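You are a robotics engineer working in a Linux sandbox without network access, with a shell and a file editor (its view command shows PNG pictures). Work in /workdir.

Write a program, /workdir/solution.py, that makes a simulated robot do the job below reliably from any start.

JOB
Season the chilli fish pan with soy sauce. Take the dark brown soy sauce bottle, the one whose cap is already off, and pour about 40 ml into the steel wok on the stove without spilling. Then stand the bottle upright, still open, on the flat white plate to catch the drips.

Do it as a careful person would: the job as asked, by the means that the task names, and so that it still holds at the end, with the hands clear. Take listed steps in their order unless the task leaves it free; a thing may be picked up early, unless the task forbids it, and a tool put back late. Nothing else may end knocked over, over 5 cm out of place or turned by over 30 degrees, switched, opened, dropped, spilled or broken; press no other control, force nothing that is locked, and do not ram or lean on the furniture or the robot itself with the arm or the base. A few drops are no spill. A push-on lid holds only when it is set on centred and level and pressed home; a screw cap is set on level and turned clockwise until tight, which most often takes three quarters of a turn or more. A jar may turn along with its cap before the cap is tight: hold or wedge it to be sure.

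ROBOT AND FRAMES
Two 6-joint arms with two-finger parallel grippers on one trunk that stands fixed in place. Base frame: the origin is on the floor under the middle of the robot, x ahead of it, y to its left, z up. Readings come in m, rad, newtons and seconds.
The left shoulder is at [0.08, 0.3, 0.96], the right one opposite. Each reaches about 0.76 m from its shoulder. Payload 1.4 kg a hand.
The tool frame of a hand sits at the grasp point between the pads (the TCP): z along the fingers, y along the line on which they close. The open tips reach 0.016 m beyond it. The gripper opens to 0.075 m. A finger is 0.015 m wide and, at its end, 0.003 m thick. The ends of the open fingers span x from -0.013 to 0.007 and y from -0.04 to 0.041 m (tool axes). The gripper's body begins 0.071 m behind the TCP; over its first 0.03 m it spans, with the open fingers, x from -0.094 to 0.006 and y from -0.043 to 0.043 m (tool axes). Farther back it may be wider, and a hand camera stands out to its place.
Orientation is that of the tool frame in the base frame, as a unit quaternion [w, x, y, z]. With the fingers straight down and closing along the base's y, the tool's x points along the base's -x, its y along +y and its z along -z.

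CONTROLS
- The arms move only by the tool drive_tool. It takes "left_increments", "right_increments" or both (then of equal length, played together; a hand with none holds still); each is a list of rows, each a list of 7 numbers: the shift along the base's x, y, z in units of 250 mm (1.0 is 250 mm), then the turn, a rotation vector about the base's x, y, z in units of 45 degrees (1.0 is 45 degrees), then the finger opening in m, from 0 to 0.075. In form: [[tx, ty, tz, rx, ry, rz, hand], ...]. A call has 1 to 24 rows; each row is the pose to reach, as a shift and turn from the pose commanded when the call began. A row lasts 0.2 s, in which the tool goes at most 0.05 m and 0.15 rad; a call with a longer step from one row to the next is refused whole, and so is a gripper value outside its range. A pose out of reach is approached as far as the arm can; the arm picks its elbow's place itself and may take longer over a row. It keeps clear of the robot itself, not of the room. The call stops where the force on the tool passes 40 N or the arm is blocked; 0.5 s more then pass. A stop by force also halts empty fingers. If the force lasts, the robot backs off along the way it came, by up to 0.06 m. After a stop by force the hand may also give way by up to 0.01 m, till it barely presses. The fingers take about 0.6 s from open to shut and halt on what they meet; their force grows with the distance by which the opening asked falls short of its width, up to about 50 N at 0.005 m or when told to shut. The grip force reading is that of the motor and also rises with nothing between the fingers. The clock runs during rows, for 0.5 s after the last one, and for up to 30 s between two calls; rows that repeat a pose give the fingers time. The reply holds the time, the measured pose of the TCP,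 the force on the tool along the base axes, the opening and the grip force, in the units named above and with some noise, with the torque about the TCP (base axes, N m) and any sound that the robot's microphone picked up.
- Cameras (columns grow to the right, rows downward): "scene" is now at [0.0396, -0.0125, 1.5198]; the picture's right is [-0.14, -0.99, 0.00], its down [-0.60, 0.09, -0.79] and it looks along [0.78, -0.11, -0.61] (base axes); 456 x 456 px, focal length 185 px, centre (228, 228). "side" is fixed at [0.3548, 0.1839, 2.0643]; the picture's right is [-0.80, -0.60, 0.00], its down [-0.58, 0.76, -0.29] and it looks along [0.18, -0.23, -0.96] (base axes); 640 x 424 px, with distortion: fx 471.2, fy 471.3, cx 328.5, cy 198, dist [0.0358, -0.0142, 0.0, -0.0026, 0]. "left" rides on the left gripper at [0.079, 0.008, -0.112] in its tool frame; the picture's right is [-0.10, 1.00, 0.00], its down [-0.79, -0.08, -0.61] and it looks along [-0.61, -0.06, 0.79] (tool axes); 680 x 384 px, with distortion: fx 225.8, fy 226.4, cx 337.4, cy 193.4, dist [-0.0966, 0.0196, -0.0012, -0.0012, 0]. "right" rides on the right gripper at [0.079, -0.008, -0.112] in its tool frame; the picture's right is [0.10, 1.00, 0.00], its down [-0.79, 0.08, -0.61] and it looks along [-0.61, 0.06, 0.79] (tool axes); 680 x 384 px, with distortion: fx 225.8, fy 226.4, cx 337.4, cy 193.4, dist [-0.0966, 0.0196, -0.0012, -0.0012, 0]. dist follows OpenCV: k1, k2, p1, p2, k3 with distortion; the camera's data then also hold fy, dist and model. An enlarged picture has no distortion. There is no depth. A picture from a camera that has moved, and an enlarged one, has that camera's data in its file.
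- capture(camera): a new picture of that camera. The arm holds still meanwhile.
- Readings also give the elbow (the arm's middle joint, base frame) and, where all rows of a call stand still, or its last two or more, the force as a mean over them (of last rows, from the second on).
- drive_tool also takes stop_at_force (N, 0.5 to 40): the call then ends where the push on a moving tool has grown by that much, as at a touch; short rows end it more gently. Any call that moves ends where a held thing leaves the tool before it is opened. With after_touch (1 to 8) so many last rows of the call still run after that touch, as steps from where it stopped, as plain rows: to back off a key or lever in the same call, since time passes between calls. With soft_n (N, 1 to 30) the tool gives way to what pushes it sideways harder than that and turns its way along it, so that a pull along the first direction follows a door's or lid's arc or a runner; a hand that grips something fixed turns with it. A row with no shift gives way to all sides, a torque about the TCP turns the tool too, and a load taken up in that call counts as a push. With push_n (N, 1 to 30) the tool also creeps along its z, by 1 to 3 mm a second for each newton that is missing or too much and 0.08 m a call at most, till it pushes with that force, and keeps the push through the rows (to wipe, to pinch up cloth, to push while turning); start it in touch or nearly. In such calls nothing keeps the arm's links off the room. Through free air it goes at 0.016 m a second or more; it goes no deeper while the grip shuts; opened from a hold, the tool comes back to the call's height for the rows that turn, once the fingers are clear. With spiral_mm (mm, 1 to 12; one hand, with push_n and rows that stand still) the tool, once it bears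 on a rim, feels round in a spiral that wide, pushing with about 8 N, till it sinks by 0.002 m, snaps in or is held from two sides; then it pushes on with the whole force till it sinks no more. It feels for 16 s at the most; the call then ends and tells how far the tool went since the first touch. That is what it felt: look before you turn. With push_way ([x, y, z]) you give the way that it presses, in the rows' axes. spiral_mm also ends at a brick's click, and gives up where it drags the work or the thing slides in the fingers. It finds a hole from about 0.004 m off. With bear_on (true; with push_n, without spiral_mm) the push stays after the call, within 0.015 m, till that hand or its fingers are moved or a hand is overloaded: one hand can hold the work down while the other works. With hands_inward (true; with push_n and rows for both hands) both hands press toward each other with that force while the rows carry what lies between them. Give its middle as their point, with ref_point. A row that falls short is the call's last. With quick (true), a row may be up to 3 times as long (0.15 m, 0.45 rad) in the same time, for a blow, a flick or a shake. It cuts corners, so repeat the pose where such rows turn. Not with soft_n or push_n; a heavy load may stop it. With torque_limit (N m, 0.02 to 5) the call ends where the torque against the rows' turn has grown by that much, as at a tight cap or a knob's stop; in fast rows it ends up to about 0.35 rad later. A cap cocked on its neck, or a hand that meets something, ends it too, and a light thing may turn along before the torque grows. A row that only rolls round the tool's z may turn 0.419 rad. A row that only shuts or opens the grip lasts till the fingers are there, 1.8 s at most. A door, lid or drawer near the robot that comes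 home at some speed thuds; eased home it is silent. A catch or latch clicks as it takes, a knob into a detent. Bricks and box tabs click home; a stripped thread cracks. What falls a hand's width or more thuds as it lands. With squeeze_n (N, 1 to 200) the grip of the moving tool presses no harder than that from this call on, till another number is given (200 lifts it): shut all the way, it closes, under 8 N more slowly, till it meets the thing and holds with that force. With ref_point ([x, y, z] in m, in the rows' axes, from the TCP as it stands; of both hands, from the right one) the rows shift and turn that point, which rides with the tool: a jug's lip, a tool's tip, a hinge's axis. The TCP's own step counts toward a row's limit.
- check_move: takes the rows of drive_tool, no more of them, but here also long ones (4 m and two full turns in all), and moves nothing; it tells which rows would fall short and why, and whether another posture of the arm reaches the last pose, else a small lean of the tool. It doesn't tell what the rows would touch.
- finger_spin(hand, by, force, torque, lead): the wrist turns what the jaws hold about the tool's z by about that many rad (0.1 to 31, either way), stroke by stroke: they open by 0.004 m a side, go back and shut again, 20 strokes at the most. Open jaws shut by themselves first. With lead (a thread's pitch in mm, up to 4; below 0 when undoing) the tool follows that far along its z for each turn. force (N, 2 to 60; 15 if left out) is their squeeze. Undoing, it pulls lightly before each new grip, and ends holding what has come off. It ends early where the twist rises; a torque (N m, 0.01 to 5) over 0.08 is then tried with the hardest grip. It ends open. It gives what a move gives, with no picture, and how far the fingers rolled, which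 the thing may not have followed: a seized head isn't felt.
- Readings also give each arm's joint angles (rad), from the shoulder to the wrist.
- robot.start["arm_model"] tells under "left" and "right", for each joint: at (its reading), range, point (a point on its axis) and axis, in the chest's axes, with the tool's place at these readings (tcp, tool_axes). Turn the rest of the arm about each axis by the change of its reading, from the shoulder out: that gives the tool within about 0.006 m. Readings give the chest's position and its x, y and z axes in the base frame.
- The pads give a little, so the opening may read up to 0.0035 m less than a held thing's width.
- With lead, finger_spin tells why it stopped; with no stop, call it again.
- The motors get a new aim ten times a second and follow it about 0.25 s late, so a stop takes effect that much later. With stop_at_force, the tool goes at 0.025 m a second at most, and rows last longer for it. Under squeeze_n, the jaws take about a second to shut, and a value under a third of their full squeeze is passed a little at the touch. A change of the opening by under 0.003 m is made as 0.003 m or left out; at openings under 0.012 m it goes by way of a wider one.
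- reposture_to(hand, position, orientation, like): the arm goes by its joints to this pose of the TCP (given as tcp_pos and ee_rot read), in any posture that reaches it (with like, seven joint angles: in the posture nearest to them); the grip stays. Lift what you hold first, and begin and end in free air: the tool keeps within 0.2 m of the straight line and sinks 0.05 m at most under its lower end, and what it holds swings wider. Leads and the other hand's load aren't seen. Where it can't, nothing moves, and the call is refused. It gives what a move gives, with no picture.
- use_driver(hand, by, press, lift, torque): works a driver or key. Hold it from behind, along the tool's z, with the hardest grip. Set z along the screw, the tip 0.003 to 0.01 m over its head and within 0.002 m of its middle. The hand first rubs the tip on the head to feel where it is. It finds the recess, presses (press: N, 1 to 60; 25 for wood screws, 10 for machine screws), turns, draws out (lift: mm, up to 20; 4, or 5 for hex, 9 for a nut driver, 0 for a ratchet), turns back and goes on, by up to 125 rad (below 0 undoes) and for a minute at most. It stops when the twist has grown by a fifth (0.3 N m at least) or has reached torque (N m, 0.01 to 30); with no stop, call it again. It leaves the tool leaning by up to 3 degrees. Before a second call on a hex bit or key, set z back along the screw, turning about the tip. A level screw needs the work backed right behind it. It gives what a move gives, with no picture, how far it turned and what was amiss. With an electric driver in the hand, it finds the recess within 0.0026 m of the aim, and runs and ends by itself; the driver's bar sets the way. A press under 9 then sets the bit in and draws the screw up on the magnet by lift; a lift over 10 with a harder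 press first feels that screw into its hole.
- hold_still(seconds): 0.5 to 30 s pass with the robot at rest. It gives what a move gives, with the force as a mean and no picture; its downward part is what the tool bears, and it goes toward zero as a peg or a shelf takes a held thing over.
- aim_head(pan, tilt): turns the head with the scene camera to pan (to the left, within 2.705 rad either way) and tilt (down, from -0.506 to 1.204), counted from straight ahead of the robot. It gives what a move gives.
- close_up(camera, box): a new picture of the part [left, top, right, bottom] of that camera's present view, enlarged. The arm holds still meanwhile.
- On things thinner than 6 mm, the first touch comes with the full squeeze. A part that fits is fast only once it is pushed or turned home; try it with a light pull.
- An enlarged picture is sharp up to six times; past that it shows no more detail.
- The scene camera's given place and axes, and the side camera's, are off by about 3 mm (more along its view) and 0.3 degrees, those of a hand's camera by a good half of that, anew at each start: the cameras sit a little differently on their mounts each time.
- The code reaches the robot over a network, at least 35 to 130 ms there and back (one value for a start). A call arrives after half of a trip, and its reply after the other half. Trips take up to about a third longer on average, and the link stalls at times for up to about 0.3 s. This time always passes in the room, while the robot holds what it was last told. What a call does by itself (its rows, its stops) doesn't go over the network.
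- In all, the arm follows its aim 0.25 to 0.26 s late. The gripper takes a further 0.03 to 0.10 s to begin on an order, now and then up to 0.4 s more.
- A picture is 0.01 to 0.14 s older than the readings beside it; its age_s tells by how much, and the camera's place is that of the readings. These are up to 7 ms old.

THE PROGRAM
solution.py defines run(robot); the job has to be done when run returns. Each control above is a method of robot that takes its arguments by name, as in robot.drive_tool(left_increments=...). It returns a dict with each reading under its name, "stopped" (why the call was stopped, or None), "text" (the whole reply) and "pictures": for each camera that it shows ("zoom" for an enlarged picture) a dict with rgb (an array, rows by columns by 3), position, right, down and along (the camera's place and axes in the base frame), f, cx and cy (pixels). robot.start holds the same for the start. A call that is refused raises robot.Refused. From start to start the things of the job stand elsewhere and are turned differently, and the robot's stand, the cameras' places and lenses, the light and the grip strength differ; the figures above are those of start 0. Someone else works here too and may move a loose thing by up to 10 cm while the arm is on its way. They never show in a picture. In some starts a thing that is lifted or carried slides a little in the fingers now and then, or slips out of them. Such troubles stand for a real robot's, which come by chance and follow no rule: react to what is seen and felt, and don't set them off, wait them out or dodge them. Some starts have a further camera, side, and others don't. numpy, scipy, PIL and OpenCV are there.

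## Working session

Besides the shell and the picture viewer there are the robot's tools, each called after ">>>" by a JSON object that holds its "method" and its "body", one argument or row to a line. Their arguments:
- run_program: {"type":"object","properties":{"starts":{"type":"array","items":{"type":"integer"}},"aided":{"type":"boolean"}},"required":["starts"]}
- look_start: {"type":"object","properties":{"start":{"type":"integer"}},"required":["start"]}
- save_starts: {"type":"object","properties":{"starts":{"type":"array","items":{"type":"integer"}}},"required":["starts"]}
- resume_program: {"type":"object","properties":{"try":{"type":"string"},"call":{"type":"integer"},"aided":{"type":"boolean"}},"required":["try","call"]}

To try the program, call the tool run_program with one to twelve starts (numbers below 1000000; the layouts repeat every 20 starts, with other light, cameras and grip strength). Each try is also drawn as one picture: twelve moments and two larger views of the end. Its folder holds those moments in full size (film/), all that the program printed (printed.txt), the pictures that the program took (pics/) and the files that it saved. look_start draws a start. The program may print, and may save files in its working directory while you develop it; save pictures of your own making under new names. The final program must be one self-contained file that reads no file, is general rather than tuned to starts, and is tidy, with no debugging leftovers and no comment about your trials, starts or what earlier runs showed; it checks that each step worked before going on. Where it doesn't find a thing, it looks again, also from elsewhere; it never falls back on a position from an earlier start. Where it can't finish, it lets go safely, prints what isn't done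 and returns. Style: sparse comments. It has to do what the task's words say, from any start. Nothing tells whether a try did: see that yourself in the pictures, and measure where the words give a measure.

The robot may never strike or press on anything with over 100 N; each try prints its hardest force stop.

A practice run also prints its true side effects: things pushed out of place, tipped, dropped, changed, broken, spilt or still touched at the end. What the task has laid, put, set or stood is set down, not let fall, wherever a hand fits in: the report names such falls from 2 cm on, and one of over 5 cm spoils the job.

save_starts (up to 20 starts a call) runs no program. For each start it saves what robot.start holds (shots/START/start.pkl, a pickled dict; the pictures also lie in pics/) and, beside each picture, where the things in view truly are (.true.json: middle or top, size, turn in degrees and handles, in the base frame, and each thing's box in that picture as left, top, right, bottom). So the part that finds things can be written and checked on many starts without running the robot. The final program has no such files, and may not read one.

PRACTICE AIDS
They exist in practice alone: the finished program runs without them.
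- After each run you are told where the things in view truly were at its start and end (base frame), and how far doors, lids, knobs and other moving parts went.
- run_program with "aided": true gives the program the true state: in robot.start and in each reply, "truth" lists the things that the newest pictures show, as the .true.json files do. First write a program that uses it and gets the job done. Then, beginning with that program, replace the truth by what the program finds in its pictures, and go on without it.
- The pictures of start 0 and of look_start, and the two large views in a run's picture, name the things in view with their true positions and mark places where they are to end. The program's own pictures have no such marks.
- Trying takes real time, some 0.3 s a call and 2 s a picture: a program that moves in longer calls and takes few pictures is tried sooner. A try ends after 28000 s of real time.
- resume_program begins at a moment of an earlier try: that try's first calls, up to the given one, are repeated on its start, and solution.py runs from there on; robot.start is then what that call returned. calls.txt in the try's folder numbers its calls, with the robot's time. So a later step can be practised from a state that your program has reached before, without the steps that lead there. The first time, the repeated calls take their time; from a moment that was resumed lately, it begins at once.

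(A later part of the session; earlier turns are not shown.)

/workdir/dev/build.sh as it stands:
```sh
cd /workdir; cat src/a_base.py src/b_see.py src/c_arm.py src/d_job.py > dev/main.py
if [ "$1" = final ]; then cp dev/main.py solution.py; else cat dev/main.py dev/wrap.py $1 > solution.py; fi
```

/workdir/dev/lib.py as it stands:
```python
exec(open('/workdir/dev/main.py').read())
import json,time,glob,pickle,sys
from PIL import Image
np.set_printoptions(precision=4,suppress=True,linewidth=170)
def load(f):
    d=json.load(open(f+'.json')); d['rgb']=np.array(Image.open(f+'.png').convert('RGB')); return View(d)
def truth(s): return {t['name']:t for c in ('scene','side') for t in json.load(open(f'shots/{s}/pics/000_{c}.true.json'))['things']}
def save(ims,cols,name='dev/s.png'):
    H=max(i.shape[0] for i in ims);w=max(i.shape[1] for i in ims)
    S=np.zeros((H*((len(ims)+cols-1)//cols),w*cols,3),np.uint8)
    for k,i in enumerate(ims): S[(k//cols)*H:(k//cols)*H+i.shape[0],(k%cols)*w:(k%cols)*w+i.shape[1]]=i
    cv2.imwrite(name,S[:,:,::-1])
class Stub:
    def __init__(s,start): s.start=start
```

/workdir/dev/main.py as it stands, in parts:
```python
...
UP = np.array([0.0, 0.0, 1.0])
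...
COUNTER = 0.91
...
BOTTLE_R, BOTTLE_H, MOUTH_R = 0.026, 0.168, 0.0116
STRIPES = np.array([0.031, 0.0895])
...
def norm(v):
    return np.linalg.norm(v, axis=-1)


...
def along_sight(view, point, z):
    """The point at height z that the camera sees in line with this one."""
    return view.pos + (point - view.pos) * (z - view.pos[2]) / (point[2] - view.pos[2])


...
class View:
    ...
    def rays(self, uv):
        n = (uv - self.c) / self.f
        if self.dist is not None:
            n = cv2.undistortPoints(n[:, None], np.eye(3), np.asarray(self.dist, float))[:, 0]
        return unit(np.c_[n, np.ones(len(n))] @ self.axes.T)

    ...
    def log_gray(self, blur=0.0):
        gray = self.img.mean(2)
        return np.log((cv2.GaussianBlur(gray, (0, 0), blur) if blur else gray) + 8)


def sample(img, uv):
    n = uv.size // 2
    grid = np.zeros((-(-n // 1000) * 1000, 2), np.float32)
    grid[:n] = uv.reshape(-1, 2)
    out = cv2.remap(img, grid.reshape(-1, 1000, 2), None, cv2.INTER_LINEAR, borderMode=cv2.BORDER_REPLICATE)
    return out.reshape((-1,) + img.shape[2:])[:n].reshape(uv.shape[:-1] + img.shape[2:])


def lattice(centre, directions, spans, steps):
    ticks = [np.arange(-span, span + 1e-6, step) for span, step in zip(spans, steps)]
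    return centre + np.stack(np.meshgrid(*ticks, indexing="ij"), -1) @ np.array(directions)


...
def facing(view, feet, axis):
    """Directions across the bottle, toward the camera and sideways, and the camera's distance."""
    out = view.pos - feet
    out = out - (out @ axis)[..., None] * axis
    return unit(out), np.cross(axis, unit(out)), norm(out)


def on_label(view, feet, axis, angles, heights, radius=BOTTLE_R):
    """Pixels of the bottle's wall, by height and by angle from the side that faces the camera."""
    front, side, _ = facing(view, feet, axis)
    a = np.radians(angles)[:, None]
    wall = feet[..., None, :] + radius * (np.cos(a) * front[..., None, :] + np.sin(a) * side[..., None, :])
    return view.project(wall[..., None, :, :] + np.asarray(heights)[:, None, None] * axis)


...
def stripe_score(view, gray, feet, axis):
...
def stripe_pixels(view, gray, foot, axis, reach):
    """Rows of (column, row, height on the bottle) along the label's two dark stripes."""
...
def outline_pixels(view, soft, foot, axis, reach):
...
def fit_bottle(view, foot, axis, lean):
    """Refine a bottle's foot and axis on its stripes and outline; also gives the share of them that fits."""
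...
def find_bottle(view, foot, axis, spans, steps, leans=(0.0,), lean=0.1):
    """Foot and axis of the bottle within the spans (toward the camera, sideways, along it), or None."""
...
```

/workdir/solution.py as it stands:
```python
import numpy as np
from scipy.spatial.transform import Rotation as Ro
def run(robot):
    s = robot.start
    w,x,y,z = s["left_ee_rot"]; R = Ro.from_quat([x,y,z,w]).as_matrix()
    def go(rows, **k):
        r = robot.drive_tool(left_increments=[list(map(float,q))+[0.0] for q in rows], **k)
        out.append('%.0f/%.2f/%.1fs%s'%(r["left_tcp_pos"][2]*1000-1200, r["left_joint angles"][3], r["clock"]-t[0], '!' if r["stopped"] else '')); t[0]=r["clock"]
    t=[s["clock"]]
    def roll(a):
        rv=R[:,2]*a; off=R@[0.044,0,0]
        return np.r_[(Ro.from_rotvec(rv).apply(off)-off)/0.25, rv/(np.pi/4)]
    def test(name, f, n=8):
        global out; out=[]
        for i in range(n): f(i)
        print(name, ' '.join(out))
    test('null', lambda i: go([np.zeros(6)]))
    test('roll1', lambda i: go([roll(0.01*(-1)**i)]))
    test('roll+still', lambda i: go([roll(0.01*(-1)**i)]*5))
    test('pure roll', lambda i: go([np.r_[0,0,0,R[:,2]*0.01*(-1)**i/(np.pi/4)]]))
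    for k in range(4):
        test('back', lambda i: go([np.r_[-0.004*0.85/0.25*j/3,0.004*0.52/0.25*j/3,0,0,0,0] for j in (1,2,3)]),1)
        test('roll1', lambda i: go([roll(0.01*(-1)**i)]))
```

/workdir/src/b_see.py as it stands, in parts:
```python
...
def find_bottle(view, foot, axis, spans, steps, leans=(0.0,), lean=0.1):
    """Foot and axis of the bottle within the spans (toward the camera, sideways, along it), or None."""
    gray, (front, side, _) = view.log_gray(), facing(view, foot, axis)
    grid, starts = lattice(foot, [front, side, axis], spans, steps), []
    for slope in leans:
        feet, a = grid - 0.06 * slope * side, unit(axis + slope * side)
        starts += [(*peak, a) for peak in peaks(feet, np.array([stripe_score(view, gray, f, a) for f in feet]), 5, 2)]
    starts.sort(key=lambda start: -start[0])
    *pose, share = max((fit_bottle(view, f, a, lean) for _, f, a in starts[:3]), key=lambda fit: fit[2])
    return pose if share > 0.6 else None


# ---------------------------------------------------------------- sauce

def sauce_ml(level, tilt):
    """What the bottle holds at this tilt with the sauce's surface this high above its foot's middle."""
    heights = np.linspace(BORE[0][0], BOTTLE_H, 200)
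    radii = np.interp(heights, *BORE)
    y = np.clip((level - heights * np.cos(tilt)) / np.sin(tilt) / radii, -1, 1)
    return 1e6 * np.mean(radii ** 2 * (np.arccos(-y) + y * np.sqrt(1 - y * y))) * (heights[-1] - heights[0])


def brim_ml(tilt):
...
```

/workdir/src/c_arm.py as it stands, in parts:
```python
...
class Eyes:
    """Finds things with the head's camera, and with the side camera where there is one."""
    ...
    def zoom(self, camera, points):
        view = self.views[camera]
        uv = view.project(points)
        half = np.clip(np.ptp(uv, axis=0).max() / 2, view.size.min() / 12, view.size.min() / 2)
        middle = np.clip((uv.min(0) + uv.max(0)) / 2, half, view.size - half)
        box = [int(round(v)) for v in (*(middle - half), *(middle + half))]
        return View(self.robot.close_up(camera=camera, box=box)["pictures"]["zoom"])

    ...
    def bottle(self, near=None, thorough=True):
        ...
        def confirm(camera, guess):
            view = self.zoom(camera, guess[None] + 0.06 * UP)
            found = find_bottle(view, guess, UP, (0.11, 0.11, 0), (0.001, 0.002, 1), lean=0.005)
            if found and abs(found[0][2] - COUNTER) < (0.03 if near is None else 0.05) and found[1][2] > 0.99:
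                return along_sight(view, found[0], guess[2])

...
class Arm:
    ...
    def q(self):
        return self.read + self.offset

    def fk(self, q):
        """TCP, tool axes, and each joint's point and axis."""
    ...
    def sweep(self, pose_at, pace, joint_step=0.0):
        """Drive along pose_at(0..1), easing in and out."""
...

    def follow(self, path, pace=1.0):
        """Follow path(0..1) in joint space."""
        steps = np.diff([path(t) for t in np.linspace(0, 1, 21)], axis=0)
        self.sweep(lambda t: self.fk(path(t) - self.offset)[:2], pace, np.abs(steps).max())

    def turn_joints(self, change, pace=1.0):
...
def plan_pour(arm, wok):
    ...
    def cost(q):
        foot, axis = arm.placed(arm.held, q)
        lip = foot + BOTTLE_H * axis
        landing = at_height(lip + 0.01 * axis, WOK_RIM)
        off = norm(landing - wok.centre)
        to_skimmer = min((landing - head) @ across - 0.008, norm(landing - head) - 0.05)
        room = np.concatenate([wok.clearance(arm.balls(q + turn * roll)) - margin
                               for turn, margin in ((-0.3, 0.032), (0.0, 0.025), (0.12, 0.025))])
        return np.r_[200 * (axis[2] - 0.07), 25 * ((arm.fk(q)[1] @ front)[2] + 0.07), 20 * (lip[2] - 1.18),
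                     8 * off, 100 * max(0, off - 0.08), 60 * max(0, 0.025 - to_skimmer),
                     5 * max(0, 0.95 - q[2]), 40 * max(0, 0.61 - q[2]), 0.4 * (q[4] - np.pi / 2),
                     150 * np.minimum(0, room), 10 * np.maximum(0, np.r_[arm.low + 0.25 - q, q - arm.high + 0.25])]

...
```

View /workdir/dev/s.png

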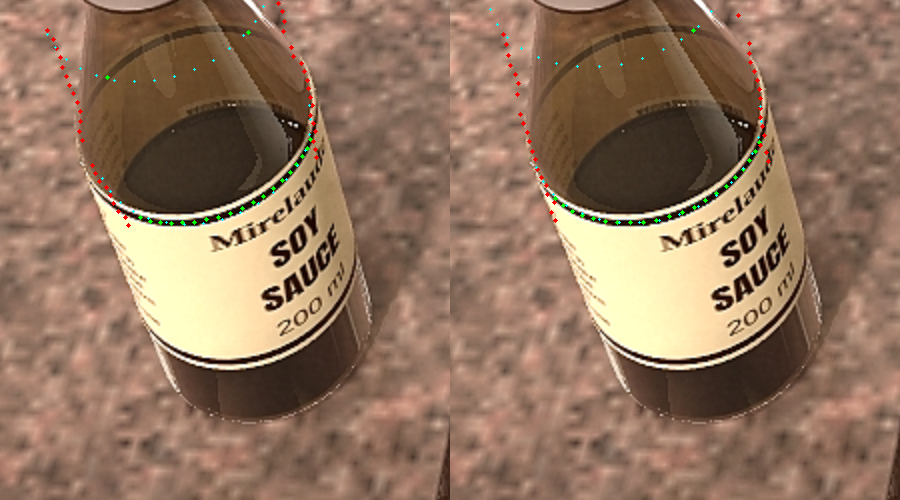

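```bash
cd /workdir; cat > dev/t36.py <<'EOF'
exec(open('dev/lib.py').read())
v=load('runs/019_start125/pics/002_zoom'); g=np.array([0.375,0.185,0.91])
print(v.pos,v.f,v.size)
gray,(front,side,_)=v.log_gray(),facing(v,g,UP)
grid=lattice(g,[front,side,UP],(0.02,0.02,0.03),(0.0005,0.001,0.005))
S=np.array([stripe_score(v,gray,f,UP) for f in grid])
for k in range(S.shape[2]):
    i=np.unravel_index(S[:,:,k].argmax(),S.shape[:2]); f=grid[i][k]; r=fit_bottle(v,f,UP,0.005); print(f,round(S[i][k],2),r[0],r[1],round(r[2],2))
soft=cv2.GaussianBlur(np.sqrt(v.img),(0,0),0.6)
i=np.unravel_index(S.argmax(),S.shape)
ims=[]
for f,a in ((np.array([0.374,0.179,0.91]),UP),fit_bottle(v,grid[i],UP,0.005)[:2]):
    im=cv2.resize(np.clip(v.img*1.8,0,255).astype(np.uint8),None,fx=2,fy=2)
    arcs=stripe_pixels(v,gray,f,a,0.0012); sides=outline_pixels(v,soft,f,a,0.0012); print(f,a,len(arcs),len(sides),fit_bottle(v,f,a,0.005))
    for p in arcs: cv2.circle(im,tuple((p[:2]*2+1).astype(int)),2,(0,255,0),-1)
    for p in sides: cv2.circle(im,tuple((p[:2]*2+1).astype(int)),2,(255,0,0),-1)
    for p in on_label(v,f,a,np.arange(-85,86,10),STRIPES).reshape(-1,2): cv2.circle(im,tuple((p*2+1).astype(int)),1,(0,255,255),-1)
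    ims.append(im[300:720,280:680])
save(ims,2)
EOF
python dev/t36.py
```

```text
[0.0345 0.0039 1.5079] [1367. 1367.] [456 456]
[0.3908 0.1957 0.88  ] 0.53 [0.4343 0.2153 0.8035] [0.0234 0.0418 0.9989] 0.17
[0.3795 0.2032 0.885 ] 0.49 [0.3627 0.1959 0.9124] [ 0.0062 -0.0251  0.9997] 0.12
[0.3901 0.1896 0.89  ] 0.79 [0.3784 0.1832 0.9103] [-0.0017  0.      1.    ] 1.0
[0.387 0.188 0.895] 0.94 [0.3784 0.1832 0.9103] [-0.0016 -0.0001  1.    ] 1.0
[0.3844 0.1866 0.9   ] 1.22 [0.3783 0.1831 0.9105] [-0.0018 -0.0001  1.    ] 1.0
[0.3813 0.1849 0.905 ] 1.5 [0.3784 0.1832 0.9103] [-0.0016 -0.      1.    ] 1.0
[0.3786 0.1835 0.91  ] 1.5 [0.3784 0.1832 0.9104] [-0.0017 -0.0001  1.    ] 1.0
[0.3755 0.1819 0.915 ] 1.5 [0.3785 0.1832 0.9102] [-0.0014  0.      1.    ] 1.0
[0.3724 0.1802 0.92  ] 1.22 [0.3783 0.1831 0.9106] [-0.0017 -0.0004  1.    ] 1.0
[0.3698 0.1788 0.925 ] 1.14 [0.3785 0.1832 0.9103] [-0.0015  0.      1.    ] 1.0
[0.3667 0.1772 0.93  ] 0.56 [0.3783 0.1831 0.9106] [-0.0018 -0.0004  1.    ] 1.0
[0.3623 0.1748 0.935 ] 0.6 [0.3764 0.182  0.9048] [0.0507 0.0293 0.9983] 0.83
[0.3592 0.1732 0.94  ] 0.66 [0.3764 0.182  0.9048] [0.0506 0.0293 0.9983] 0.83
[0.374 0.179 0.91 ] [0. 0. 1.] 11 32 (array([0.382 , 0.185 , 0.9037]), array([-0.0589, -0.028 ,  0.9979]), np.float64(0.42857142857142855))
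[0.3784 0.1832 0.9103] [-0.0016 -0.      1.    ] 42 48 (array([0.3784, 0.1832, 0.9103]), array([-0.0016, -0.0002,  1.    ]), np.float64(1.0))
```

View /workdir/dev/s.png

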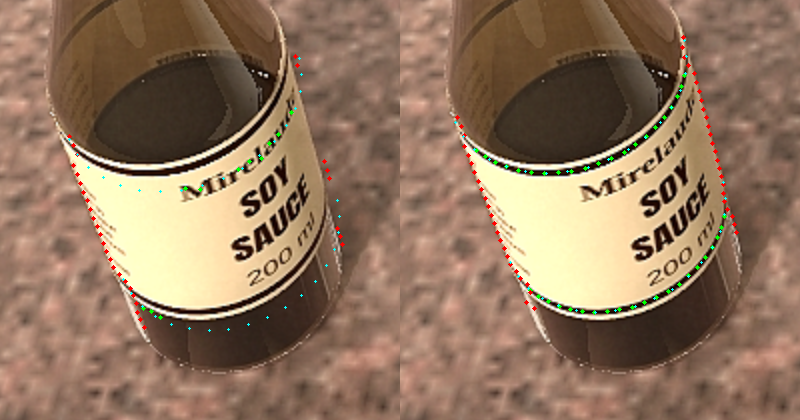

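```bash
cd /workdir; cat src/a_base.py src/b_see.py src/c_arm.py > solution.py; cat >> solution.py <<'EOF'
def run(robot):
    eyes = Eyes(robot)
    for p in ([1.008, 0.647, 0.97], [1.0, 0.55, 0.97], [1.0, 0.38, 1.0], [0.374, 0.179, 0.97]):
        eyes.zoom("scene", np.array([p]))
EOF
```

```text
(no output)
```

>>> {"method": "run_program", "body": {
  "starts": [25,45,65,85],
  "aided": true
}}

```text
start 25: the program ran to its end; ended at 0 s after 4 calls; force stops 0; side effects: none; picture: runs/023_start25/film.png
truly, at the start (base frame, m): soy sauce bottle middle [0.374, 0.179, 0.994], turned -33.0 degrees; steel kadai middle [0.672, -0.06, 1.076], turned -89.0 degrees; serving plate middle [0.586, 0.213, 0.92], turned 95.0 degrees; back right burner knob middle [0.522, -0.338, 0.954], turned to 0.0 degrees (shut 0.0, open 170.0); back left burner knob middle [0.522, -0.205, 0.954], turned to 0.0 degrees (shut 0.0, open 170.0); front right burner knob middle [0.522, -0.471, 0.954], turned to 0.0 degrees (shut 0.0, open 170.0); bottle cap middle [0.5, 0.5, 0.918], turned -90.0 degrees; front left burner knob middle [0.522, -0.072, 0.954], turned to 0.0 degrees (shut 0.0, open 170.0); tablespoon middle [0.48, 0.7, 0.919], turned -90.0 degrees; igniter button middle [0.54, -0.007, 0.951], slid to -0.0 (shut 0.0, open 0.006); pan support middle [0.667, -0.375, 1.012], turned -41.0 degrees; small burner head middle [0.667, -0.375, 1.008], turned -40.0 degrees; top drawer unit drawer middle [0.562, 0.435, 0.779], slid to 0.0 (shut 0.0, open 0.475); steel skimmer middle [0.608, -0.115, 1.103], turned -142.0 degrees
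truly, at the end (base frame, m): soy sauce bottle middle [0.374, 0.179, 0.994], turned -33.0 degrees; steel kadai middle [0.672, -0.06, 1.076], turned -89.0 degrees; serving plate middle [0.586, 0.213, 0.92], turned 95.0 degrees; back right burner knob middle [0.522, -0.338, 0.954], turned to 0.0 degrees (shut 0.0, open 170.0); back left burner knob middle [0.522, -0.205, 0.954], turned to 0.0 degrees (shut 0.0, open 170.0); front right burner knob middle [0.522, -0.471, 0.954], turned to 0.0 degrees (shut 0.0, open 170.0); bottle cap middle [0.5, 0.5, 0.918], turned -90.0 degrees; front left burner knob middle [0.522, -0.072, 0.954], turned to 0.0 degrees (shut 0.0, open 170.0); tablespoon middle [0.48, 0.7, 0.919], turned -90.0 degrees; igniter button middle [0.54, -0.007, 0.951], slid to -0.0 (shut 0.0, open 0.006); pan support middle [0.667, -0.375, 1.012], turned -41.0 degrees; small burner head middle [0.667, -0.375, 1.008], turned -40.0 degrees; top drawer unit drawer middle [0.562, 0.435, 0.779], slid to 0.0 (shut 0.0, open 0.475); steel skimmer middle [0.608, -0.115, 1.103], turned -142.0 degrees
truly, parts that move: back right burner knob turns from 0 (shut) to 170 (open) degrees: 0 at the start, 0 to 0 on the way, 0 at the end; back left burner knob turns from 0 (shut) to 170 (open) degrees: 0 at the start, 0 to 0 on the way, 0 at the end; front right burner knob turns from 0 (shut) to 170 (open) degrees: 0 at the start, 0 to 0 on the way, 0 at the end; front left burner knob turns from 0 (shut) to 170 (open) degrees: 0 at the start, 0 to 0 on the way, 0 at the end; igniter button slides from 0 (shut) to 6 (open) mm: -0 at the start, -0 to -0 on the way, -0 at the end; top drawer unit drawer slides from 0 (shut) to 475 (open) mm: 0 at the start, 0 to 0 on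 the way, 0 at the end

start 45: the program ran to its end; ended at 0 s after 4 calls; force stops 0; side effects: none; picture: runs/023_start45/film.png
truly, at the start (base frame, m): soy sauce bottle middle [0.374, 0.179, 0.994], turned -33.0 degrees; steel kadai middle [0.672, -0.06, 1.076], turned -89.0 degrees; serving plate middle [0.586, 0.213, 0.92], turned 95.0 degrees; back right burner knob middle [0.522, -0.338, 0.954], turned to 0.0 degrees (shut 0.0, open 170.0); back left burner knob middle [0.522, -0.205, 0.954], turned to 0.0 degrees (shut 0.0, open 170.0); front right burner knob middle [0.522, -0.471, 0.954], turned to 0.0 degrees (shut 0.0, open 170.0); bottle cap middle [0.5, 0.5, 0.918], turned -90.0 degrees; front left burner knob middle [0.522, -0.072, 0.954], turned to 0.0 degrees (shut 0.0, open 170.0); tablespoon middle [0.48, 0.7, 0.919], turned -90.0 degrees; igniter button middle [0.54, -0.007, 0.951], slid to -0.0 (shut 0.0, open 0.006); pan support middle [0.667, -0.375, 1.012], turned -41.0 degrees; small burner head middle [0.667, -0.375, 1.008], turned -40.0 degrees; top drawer unit drawer middle [0.562, 0.435, 0.779], slid to 0.0 (shut 0.0, open 0.475); steel skimmer middle [0.608, -0.115, 1.103], turned -142.0 degrees
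truly, at the end (base frame, m): soy sauce bottle middle [0.374, 0.179, 0.994], turned -33.0 degrees; steel kadai middle [0.672, -0.06, 1.076], turned -89.0 degrees; serving plate middle [0.586, 0.213, 0.92], turned 95.0 degrees; back right burner knob middle [0.522, -0.338, 0.954], turned to 0.0 degrees (shut 0.0, open 170.0); back left burner knob middle [0.522, -0.205, 0.954], turned to 0.0 degrees (shut 0.0, open 170.0); front right burner knob middle [0.522, -0.471, 0.954], turned to 0.0 degrees (shut 0.0, open 170.0); bottle cap middle [0.5, 0.5, 0.918], turned -90.0 degrees; front left burner knob middle [0.522, -0.072, 0.954], turned to 0.0 degrees (shut 0.0, open 170.0); tablespoon middle [0.48, 0.7, 0.919], turned -90.0 degrees; igniter button middle [0.54, -0.007, 0.951], slid to -0.0 (shut 0.0, open 0.006); pan support middle [0.667, -0.375, 1.012], turned -41.0 degrees; small burner head middle [0.667, -0.375, 1.008], turned -40.0 degrees; top drawer unit drawer middle [0.562, 0.435, 0.779], slid to 0.0 (shut 0.0, open 0.475); steel skimmer middle [0.608, -0.115, 1.103], turned -142.0 degrees
truly, parts that move: back right burner knob turns from 0 (shut) to 170 (open) degrees: 0 at the start, 0 to 0 on the way, 0 at the end; back left burner knob turns from 0 (shut) to 170 (open) degrees: 0 at the start, 0 to 0 on the way, 0 at the end; front right burner knob turns from 0 (shut) to 170 (open) degrees: 0 at the start, 0 to 0 on the way, 0 at the end; front left burner knob turns from 0 (shut) to 170 (open) degrees: 0 at the start, 0 to 0 on the way, 0 at the end; igniter button slides from 0 (shut) to 6 (open) mm: -0 at the start, -0 to -0 on the way, -0 at the end; top drawer unit drawer slides from 0 (shut) to 475 (open) mm: 0 at the start, 0 to 0 on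 the way, 0 at the end

start 65: the program ran to its end; ended at 0 s after 4 calls; force stops 0; side effects: none; picture: runs/023_start65/film.png
truly, at the start (base frame, m): soy sauce bottle middle [0.374, 0.179, 0.994], turned -33.0 degrees; steel kadai middle [0.672, -0.06, 1.076], turned -89.0 degrees; serving plate middle [0.586, 0.213, 0.92], turned 95.0 degrees; back right burner knob middle [0.522, -0.338, 0.954], turned to 0.0 degrees (shut 0.0, open 170.0); back left burner knob middle [0.522, -0.205, 0.954], turned to 0.0 degrees (shut 0.0, open 170.0); front right burner knob middle [0.522, -0.471, 0.954], turned to 0.0 degrees (shut 0.0, open 170.0); bottle cap middle [0.5, 0.5, 0.918], turned -90.0 degrees; front left burner knob middle [0.522, -0.072, 0.954], turned to 0.0 degrees (shut 0.0, open 170.0); tablespoon middle [0.48, 0.7, 0.919], turned -90.0 degrees; igniter button middle [0.54, -0.007, 0.951], slid to -0.0 (shut 0.0, open 0.006); pan support middle [0.667, -0.375, 1.012], turned -41.0 degrees; small burner head middle [0.667, -0.375, 1.008], turned -40.0 degrees; top drawer unit drawer middle [0.562, 0.435, 0.779], slid to 0.0 (shut 0.0, open 0.475); steel skimmer middle [0.608, -0.115, 1.103], turned -142.0 degrees
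truly, at the end (base frame, m): soy sauce bottle middle [0.374, 0.179, 0.994], turned -33.0 degrees; steel kadai middle [0.672, -0.06, 1.076], turned -89.0 degrees; serving plate middle [0.586, 0.213, 0.92], turned 95.0 degrees; back right burner knob middle [0.522, -0.338, 0.954], turned to 0.0 degrees (shut 0.0, open 170.0); back left burner knob middle [0.522, -0.205, 0.954], turned to 0.0 degrees (shut 0.0, open 170.0); front right burner knob middle [0.522, -0.471, 0.954], turned to 0.0 degrees (shut 0.0, open 170.0); bottle cap middle [0.5, 0.5, 0.918], turned -90.0 degrees; front left burner knob middle [0.522, -0.072, 0.954], turned to 0.0 degrees (shut 0.0, open 170.0); tablespoon middle [0.48, 0.7, 0.919], turned -90.0 degrees; igniter button middle [0.54, -0.007, 0.951], slid to -0.0 (shut 0.0, open 0.006); pan support middle [0.667, -0.375, 1.012], turned -41.0 degrees; small burner head middle [0.667, -0.375, 1.008], turned -40.0 degrees; top drawer unit drawer middle [0.562, 0.435, 0.779], slid to 0.0 (shut 0.0, open 0.475); steel skimmer middle [0.608, -0.115, 1.103], turned -142.0 degrees
truly, parts that move: back right burner knob turns from 0 (shut) to 170 (open) degrees: 0 at the start, 0 to 0 on the way, 0 at the end; back left burner knob turns from 0 (shut) to 170 (open) degrees: 0 at the start, 0 to 0 on the way, 0 at the end; front right burner knob turns from 0 (shut) to 170 (open) degrees: 0 at the start, 0 to 0 on the way, 0 at the end; front left burner knob turns from 0 (shut) to 170 (open) degrees: 0 at the start, 0 to 0 on the way, 0 at the end; igniter button slides from 0 (shut) to 6 (open) mm: -0 at the start, -0 to -0 on the way, -0 at the end; top drawer unit drawer slides from 0 (shut) to 475 (open) mm: 0 at the start, 0 to 0 on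 the way, 0 at the end

start 85: the program ran to its end; ended at 0 s after 4 calls; force stops 0; side effects: none; picture: runs/023_start85/film.png
truly, at the start (base frame, m): soy sauce bottle middle [0.374, 0.179, 0.994], turned -33.0 degrees; steel kadai middle [0.672, -0.06, 1.076], turned -89.0 degrees; serving plate middle [0.586, 0.213, 0.92], turned 95.0 degrees; back right burner knob middle [0.522, -0.338, 0.954], turned to 0.0 degrees (shut 0.0, open 170.0); back left burner knob middle [0.522, -0.205, 0.954], turned to 0.0 degrees (shut 0.0, open 170.0); front right burner knob middle [0.522, -0.471, 0.954], turned to 0.0 degrees (shut 0.0, open 170.0); bottle cap middle [0.5, 0.5, 0.918], turned -90.0 degrees; front left burner knob middle [0.522, -0.072, 0.954], turned to 0.0 degrees (shut 0.0, open 170.0); tablespoon middle [0.48, 0.7, 0.919], turned -90.0 degrees; igniter button middle [0.54, -0.007, 0.951], slid to -0.0 (shut 0.0, open 0.006); pan support middle [0.667, -0.375, 1.012], turned -41.0 degrees; small burner head middle [0.667, -0.375, 1.008], turned -40.0 degrees; top drawer unit drawer middle [0.562, 0.435, 0.779], slid to 0.0 (shut 0.0, open 0.475); steel skimmer middle [0.608, -0.115, 1.103], turned -142.0 degrees
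truly, at the end (base frame, m): soy sauce bottle middle [0.374, 0.179, 0.994], turned -33.0 degrees; steel kadai middle [0.672, -0.06, 1.076], turned -89.0 degrees; serving plate middle [0.586, 0.213, 0.92], turned 95.0 degrees; back right burner knob middle [0.522, -0.338, 0.954], turned to 0.0 degrees (shut 0.0, open 170.0); back left burner knob middle [0.522, -0.205, 0.954], turned to 0.0 degrees (shut 0.0, open 170.0); front right burner knob middle [0.522, -0.471, 0.954], turned to 0.0 degrees (shut 0.0, open 170.0); bottle cap middle [0.5, 0.5, 0.918], turned -90.0 degrees; front left burner knob middle [0.522, -0.072, 0.954], turned to 0.0 degrees (shut 0.0, open 170.0); tablespoon middle [0.48, 0.7, 0.919], turned -90.0 degrees; igniter button middle [0.54, -0.007, 0.951], slid to -0.0 (shut 0.0, open 0.006); pan support middle [0.667, -0.375, 1.012], turned -41.0 degrees; small burner head middle [0.667, -0.375, 1.008], turned -40.0 degrees; top drawer unit drawer middle [0.562, 0.435, 0.779], slid to 0.0 (shut 0.0, open 0.475); steel skimmer middle [0.608, -0.115, 1.103], turned -142.0 degrees
truly, parts that move: back right burner knob turns from 0 (shut) to 170 (open) degrees: 0 at the start, 0 to 0 on the way, 0 at the end; back left burner knob turns from 0 (shut) to 170 (open) degrees: 0 at the start, 0 to 0 on the way, 0 at the end; front right burner knob turns from 0 (shut) to 170 (open) degrees: 0 at the start, 0 to 0 on the way, 0 at the end; front left burner knob turns from 0 (shut) to 170 (open) degrees: 0 at the start, 0 to 0 on the way, 0 at the end; igniter button slides from 0 (shut) to 6 (open) mm: -0 at the start, -0 to -0 on the way, -0 at the end; top drawer unit drawer slides from 0 (shut) to 475 (open) mm: 0 at the start, 0 to 0 on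 the way, 0 at the end
```

```bash
cd /workdir; nproc; cat > dev/t37.py <<'EOF'
exec(open('dev/lib.py').read())
from multiprocessing import Pool
cv2.setNumThreads(1)
def job(f):
    j=json.load(open(f[:-4]+'.json'))
    if not(1.45<j['position'][2]<1.6 and abs(j['position'][0])<0.2 and j['f']>1000): return None
    v=load(f[:-4]); r=v.rays(np.array([v.size/2.0]))[0]; g=v.pos+r*(0.97-v.pos[2])/r[2]; g[2]=0.91
    best=find_bottle(v,g,UP,(0.05,0.05,0.004),(0.0003,0.0015,0.004),lean=0.005)
    if not best: return (f,None)
    rng=np.random.default_rng(0); res=[]
    for steps in ((0.001,0.002,1),(0.0005,0.002,1),(0.0005,0.0015,1)):
        ok=0
        for k in range(6):
            r=find_bottle(v,g+np.r_[rng.uniform(-0.004,0.004,2),0],UP,(0.06,0.06,0),steps,lean=0.005); ok+=bool(r and norm(r[0]-best[0])<0.01)
        res.append(ok)
    return (f,best,res)
fs=[f for d in sorted(glob.glob('runs/0[12]*')) for f in sorted(glob.glob(d+'/pics/*zoom.png')) if d[5:8] not in('021','022')]
with Pool(4) as p: R=[r for r in p.map(job,fs,chunksize=8) if r]
pickle.dump(R,open('dev/zooms.pkl','wb'))
print(len(R),sum(r[1] is None for r in R)); print([r[0][5:] for r in R if r[1] is None])
A=np.array([r[2] for r in R if r[1]]); print(len(A),(6-A).sum(0)); print([(r[0][5:],r[2]) for r in R if r[1] and min(r[2][1:])<6])
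EOF
time OMP_NUM_THREADS=1 python dev/t37.py
```

```text
2
306 85
['010_start21/pics/012_zoom.png', '010_start21/pics/024_zoom.png', '010_start27/pics/013_zoom.png', '010_start27/pics/017_zoom.png', '010_start27/pics/026_zoom.png', '010_start29/pics/012_zoom.png', '010_start32/pics/020_zoom.png', '010_start32/pics/033_zoom.png', '010_start32/pics/035_zoom.png', '010_start32/pics/036_zoom.png', '010_start32/pics/037_zoom.png', '010_start32/pics/038_zoom.png', '010_start32/pics/039_zoom.png', '010_start32/pics/040_zoom.png', '010_start32/pics/050_zoom.png', '010_start32/pics/051_zoom.png', '010_start32/pics/052_zoom.png', '010_start32/pics/053_zoom.png', '010_start32/pics/054_zoom.png', '010_start32/pics/055_zoom.png', '010_start32/pics/058_zoom.png', '010_start32/pics/059_zoom.png', '010_start32/pics/060_zoom.png', '010_start32/pics/061_zoom.png', '010_start32/pics/062_zoom.png', '010_start32/pics/063_zoom.png', '010_start32/pics/066_zoom.png', '010_start32/pics/067_zoom.png', '010_start32/pics/068_zoom.png', '010_start32/pics/069_zoom.png', '010_start32/pics/070_zoom.png', '010_start32/pics/071_zoom.png', '010_start32/pics/073_zoom.png', '010_start32/pics/075_zoom.png', '010_start32/pics/076_zoom.png', '010_start32/pics/077_zoom.png', '010_start32/pics/078_zoom.png', '010_start32/pics/079_zoom.png', '010_start32/pics/080_zoom.png', '010_start32/pics/090_zoom.png', '010_start32/pics/091_zoom.png', '010_start32/pics/092_zoom.png', '010_start32/pics/093_zoom.png', '010_start32/pics/094_zoom.png', '010_start32/pics/095_zoom.png', '010_start32/pics/098_zoom.png', '010_start32/pics/099_zoom.png', '010_start32/pics/100_zoom.png', '010_start32/pics/101_zoom.png', '010_start32/pics/102_zoom.png', '010_start32/pics/103_zoom.png', '010_start32/pics/106_zoom.png', '010_start32/pics/107_zoom.png',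 '010_start32/pics/108_zoom.png', '010_start32/pics/109_zoom.png', '010_start32/pics/110_zoom.png', '010_start32/pics/111_zoom.png', '010_start32/pics/115_zoom.png', '011_start36/pics/014_zoom.png', '011_start36/pics/016_zoom.png', '011_start36/pics/017_zoom.png', '011_start36/pics/018_zoom.png', '011_start36/pics/019_zoom.png', '011_start36/pics/020_zoom.png', '011_start36/pics/021_zoom.png', '011_start36/pics/150_zoom.png', '011_start36/pics/152_zoom.png', '011_start36/pics/167_zoom.png', '013_start37/pics/004_zoom.png', '013_start37/pics/178_zoom.png', '013_start56/pics/155_zoom.png', '013_start56/pics/161_zoom.png', '014_start42/pics/002_zoom.png', '014_start42/pics/003_zoom.png', '014_start42/pics/004_zoom.png', '018_start115/pics/168_zoom.png', '019_start125/pics/003_zoom.png', '019_start125/pics/004_zoom.png', '019_start125/pics/005_zoom.png', '019_start125/pics/006_zoom.png', '019_start125/pics/007_zoom.png', '023_start25/pics/003_zoom.png', '023_start45/pics/003_zoom.png', '023_start65/pics/003_zoom.png', '023_start85/pics/003_zoom.png']
221 [36 27 22]
[('010_start29/pics/176_zoom.png', [3, 5, 4]), ('013_start46/pics/177_zoom.png', [5, 6, 5]), ('014_start40/pics/169_zoom.png', [6, 5, 6]), ('016_start103/pics/178_zoom.png', [4, 6, 5]), ('016_start108/pics/002_zoom.png', [5, 5, 6]), ('016_start108/pics/013_zoom.png', [5, 5, 6]), ('016_start108/pics/015_zoom.png', [5, 5, 6]), ('016_start109/pics/164_zoom.png', [6, 6, 5]), ('018_start111/pics/155_zoom.png', [3, 5, 2]), ('018_start115/pics/169_zoom.png', [3, 1, 1]), ('018_start119/pics/002_zoom.png', [6, 5, 6]), ('019_start128/pics/002_zoom.png', [5, 4, 6]), ('019_start128/pics/045_zoom.png', [6, 5, 6]), ('019_start128/pics/047_zoom.png', [6, 5, 6]), ('019_start128/pics/193_zoom.png', [6, 3, 3]), ('020_start120/pics/172_zoom.png',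 [0, 0, 1]), ('023_start85/pics/004_zoom.png', [5, 4, 6])]
real	3m40.899s
user	7m2.572s
sys	0m15.152s
```

```bash
cd /workdir; cat > dev/t38.py <<'EOF'
exec(open('dev/lib.py').read())
R=pickle.load(open('dev/zooms.pkl','rb'))
for f,best,res in [r for r in R if r[1] and min(r[2])<6]:
    v=load(f[:-4]); r=v.rays(np.array([v.size/2.0]))[0]; g=v.pos+r*(0.97-v.pos[2])/r[2]; g[2]=0.91
    rng=np.random.default_rng(0); out=''
    for steps in ((0.001,0.002,1),(0.0005,0.002,1),(0.0005,0.0015,1)):
        for k in range(6):
            r=find_bottle(v,g+np.r_[rng.uniform(-0.004,0.004,2),0],UP,(0.06,0.06,0),steps,lean=0.005)
            out+='N' if not r else 'L' if norm(along_sight(v,r[0],0.91)-along_sight(v,best[0],0.91))>0.004 else 'G' if abs(r[0][2]-0.91)>0.03 or r[1][2]<0.99 else 'z' if norm(r[0]-best[0])>0.01 else '.'
        out+=' '
    print(f[5:-9],out,best[0].round(3))
EOF
OMP_NUM_THREADS=1 python dev/t38.py
```

```text
010_start29/pics/176 z..z.z ...z.. z..z..  [0.613 0.283 0.891]
013_start40/pics/013 N..... ...... ......  [0.403 0.11  0.912]
013_start40/pics/015 N..... ...... ......  [0.403 0.11  0.912]
013_start46/pics/177 .G.... ...... G.....  [ 0.579 -0.273  0.898]
014_start40/pics/013 N..... ...... ......  [0.403 0.11  0.912]
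014_start40/pics/015 N..... ...... ......  [0.403 0.11  0.912]
014_start40/pics/169 ...... .....z ......  [0.678 0.148 0.896]
016_start101/pics/166 ..z... ...... ......  [0.599 0.28  0.906]
016_start103/pics/178 .z...z ...... .z....  [0.629 0.202 0.898]
016_start108/pics/002 ....N. ..N... ......  [0.352 0.201 0.911]
016_start108/pics/013 ....N. ..N... ......  [0.352 0.202 0.91 ]
016_start108/pics/015 ....N. ..N... ......  [0.352 0.202 0.91 ]
016_start108/pics/046 ...N.. ...... ......  [0.35  0.204 0.912]
016_start109/pics/164 ...... ...... ..z...  [0.602 0.278 0.898]
018_start110/pics/002 ..N... ...... ......  [0.346 0.225 0.912]
018_start111/pics/155 zzz... ...z.. zzz.z.  [0.604 0.275 0.897]
018_start115/pics/169 z..z.z z.zzzz zzz.zz  [0.617 0.207 0.894]
018_start118/pics/002 ...N.N ...... ......  [0.351 0.18  0.912]
018_start118/pics/159 ...z.. ...... ......  [0.592 0.279 0.905]
018_start119/pics/002 ...... .N.... ......  [0.388 0.157 0.912]
019_start128/pics/002 ....N. .NN... ......  [0.365 0.204 0.906]
019_start128/pics/015 N..... ...... ......  [0.365 0.204 0.906]
019_start128/pics/045 ...... N..... ......  [0.376 0.204 0.906]
019_start128/pics/047 ...... N..... ......  [0.376 0.204 0.905]
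019_start128/pics/193 ...... .z..zz zz...z  [0.632 0.188 0.886]
019_start129/pics/173 ..z... ...... ......  [0.611 0.295 0.891]
020_start120/pics/172 zzzzzz zzzzzz zzzzz.  [0.665 0.158 0.9  ]
023_start25/pics/004 .N.... ...... ......  [0.372 0.181 0.908]
023_start85/pics/004 .N.... ...N.N ......  [0.366 0.178 0.912]
```

```bash
cd /workdir; cat > dev/t39.py <<'EOF'
exec(open('dev/lib.py').read())
R=[r for r in pickle.load(open('dev/zooms.pkl','rb')) if r[1]]
def feats(v,f,a):
    def col(h,r=BOTTLE_R): return np.log(np.median(sample(v.img,on_label(v,f,a,np.arange(-45,46,5),h,r)).reshape(-1,3),0)+8)
    L,S,F,G=col(np.linspace(0.036,0.084,12)),col(STRIPES),col([0.01,0.015,0.02]),col([0.105,0.11,0.115],0.022)
    return np.r_[L[1]-L[2],L[0]-L[1],(S-L)[0]-(S-L)[1],(S-L)[1]-(S-L)[2],(F-L).mean(),(F-L)[0]-(F-L)[1],(G-L).mean(),G[1]-G[2],G[0]-G[1]]
print('Lgb Lrg Srg Sgb Fdark Frg Gdark Ggb Grg')
soy=[];ims=[]
for f,best,_ in R:
    v=load(f[:-4]); x=feats(v,*best)
    if norm(best[0][:2])>1.05:
        print(f[5:-9],best[0].round(2),x.round(2)); ims.append(cv2.resize(v.img.astype(np.uint8),(200,200)))
    else: soy.append(x)
soy=np.array(soy); print(np.percentile(soy,[0,2,50,98,100],axis=0).round(2))
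for s in (25,45,65,85): ims.append(cv2.resize(load(f'runs/023_start{s}/pics/003_zoom').img.astype(np.uint8),(200,200)))
save(ims,6)
EOF
python dev/t39.py
```

```text
Lgb Lrg Srg Sgb Fdark Frg Gdark Ggb Grg
023_start25/pics/001 [1.   0.65 0.91] [-0.02 -0.01 -0.46 -0.42 -0.72  0.02 -0.76 -0.01  0.03]
023_start25/pics/002 [1.01 0.56 0.92] [ 0.05  0.08  1.3   0.3  -1.27  0.77 -0.96  0.17  0.28]
023_start45/pics/001 [0.99 0.64 0.91] [-0.03 -0.03 -0.24 -0.31 -0.72  0.02 -0.81 -0.02 -0.05]
023_start45/pics/002 [1.02 0.56 0.91] [ 0.04  0.04  0.73  0.16 -1.27  0.77 -0.92  0.14  0.26]
023_start65/pics/001 [1.   0.64 0.92] [-0.08 -0.02 -0.18 -0.32 -0.72  0.01 -0.74 -0.02 -0.07]
023_start65/pics/002 [1.02 0.56 0.92] [-0.    0.06  0.61  0.04 -1.3   0.79 -0.93  0.11  0.27]
023_start85/pics/001 [0.99 0.64 0.91] [-0.03 -0.01 -0.25 -0.3  -0.73  0.03 -0.77  0.04 -0.  ]
023_start85/pics/002 [1.01 0.56 0.91] [ 0.05  0.08  0.82  0.17 -1.28  0.79 -0.95  0.17  0.32]
[[ 0.07  0.04  0.06 -0.14 -1.51 -0.06 -1.34  0.05  0.05]
 [ 0.11  0.05  0.1   0.03 -1.49 -0.05 -1.31  0.09  0.07]
 [ 0.21  0.11  0.35  0.29 -1.21  0.09 -0.97  0.25  0.19]
 [ 0.34  0.17  0.69  0.55 -0.53  0.14 -0.7   0.45  0.28]
 [ 0.34  0.18  0.82  0.65 -0.48  0.15 -0.59  0.51  0.29]]
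```

View /workdir/dev/s.png

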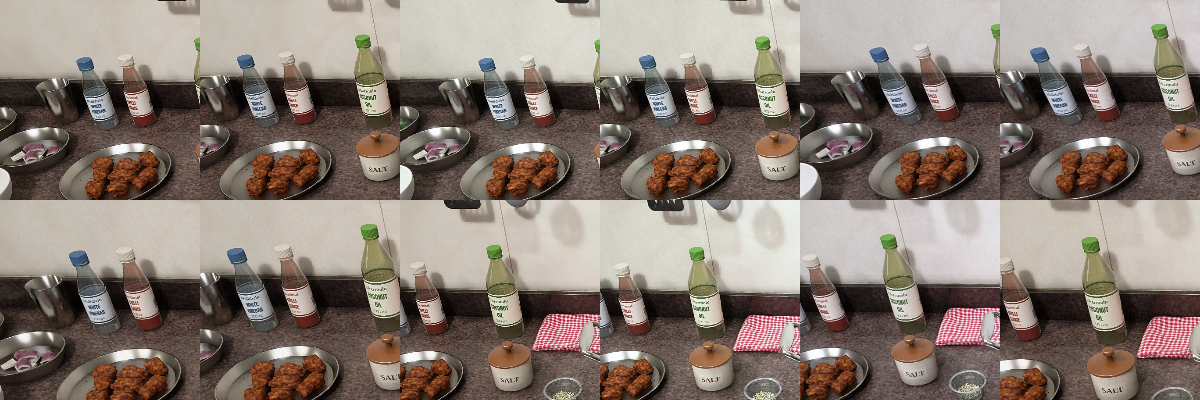

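```bash
cd /workdir; python - <<'EOF'
def sub(p,old,new):
    s=open(p).read(); assert s.count(old)==1,(p,old); open(p,'w').write(s.replace(old,new))
sub('src/b_see.py','''    return pose if share > 0.6 else None

''','''    return pose if share > 0.6 else None


def looks_like_soy(view, foot, axis):
    """Other bottles have the same shape, but blue or green print, or red contents."""
    def redness(heights):
        rgb = np.median(sample(view.img, on_label(view, foot, axis, np.arange(-45, 46, 5), heights)), (0, 1))
        return np.log((rgb[0] + 8) / (rgb[1] + 8))

    label = redness(np.linspace(0.036, 0.084, 12))
    return redness(STRIPES) > label - 0.06 and redness([0.01, 0.015, 0.02]) < label + 0.45

''')
sub('src/c_arm.py','''            found = find_bottle(view, guess, UP, (0.11, 0.11, 0), (0.001, 0.002, 1), lean=0.005)
            if found and abs(found[0][2] - COUNTER) < (0.03 if near is None else 0.05) and found[1][2] > 0.99:
''','''            found = find_bottle(view, guess, UP, (0.11, 0.11, 0), (0.0005, 0.001, 1), lean=0.005)
            if found and abs(found[0][2] - COUNTER) < 0.05 and found[1][2] > 0.99 and looks_like_soy(view, *found):
''')
sub('src/c_arm.py','''    def follow(self, path, pace=1.0):
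        """Follow path(0..1) in joint space."""
        steps = np.diff([path(t) for t in np.linspace(0, 1, 21)], axis=0)
        self.sweep(lambda t: self.fk(path(t) - self.offset)[:2], pace, np.abs(steps).max())
''','''    def follow(self, path, pace=1.0, retries=2):
        """Follow path(0..1) in joint space."""
        marks = np.array([path(t) for t in np.linspace(0, 1, 21)])
        try:
            self.sweep(lambda t: self.fk(path(t) - self.offset)[:2], pace, np.abs(np.diff(marks, axis=0)).max())
        except Blocked as stop:
            # With the elbow nearly straight, the soft arm can sag enough to be taken for blocked in free air.
            if "blocked" not in str(stop) or self.q[2] > 0.8 or not retries:
                raise
            print("The stretched arm sagged; raising it again.")
            done = norm(marks - self.q).argmin() / 20
            sag = self.q - path(done)
            self.follow(lambda t: path(done + t * (1 - done)) + (1 - t) ** 3 * sag, 0.3, retries - 1)
''')
sub('src/c_arm.py','40 * max(0, 0.61 - q[2])','40 * max(0, 0.68 - q[2])')
EOF
sh dev/build.sh; cat > dev/t40.py <<'EOF'
exec(open('dev/lib.py').read())
R=[r for r in pickle.load(open('dev/zooms.pkl','rb')) if r[1]]
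print([(f[5:-9],best[0].round(2)) for f,best,_ in R if looks_like_soy(load(f[:-4]),*best)!=(norm(best[0][:2])<1.05)])
v=load('runs/019_start125/pics/002_zoom'); t=time.process_time(); print(find_bottle(v,np.array([0.375,0.185,0.91]),UP,(0.11,0.11,0),(0.0005,0.001,1),lean=0.005),time.process_time()-t)
EOF
python dev/t40.py
sed -i 's/40 \* max(0, 0.68 - q\[2\])/40 * max(0, 0.56 - q[2])/' solution.py; grep -c "0.56 - q" solution.py
```

```text
[]
[array([0.3784, 0.1832, 0.9104]), array([-0.0017, -0.0001,  1.    ])] 0.23816930999999997
1
```

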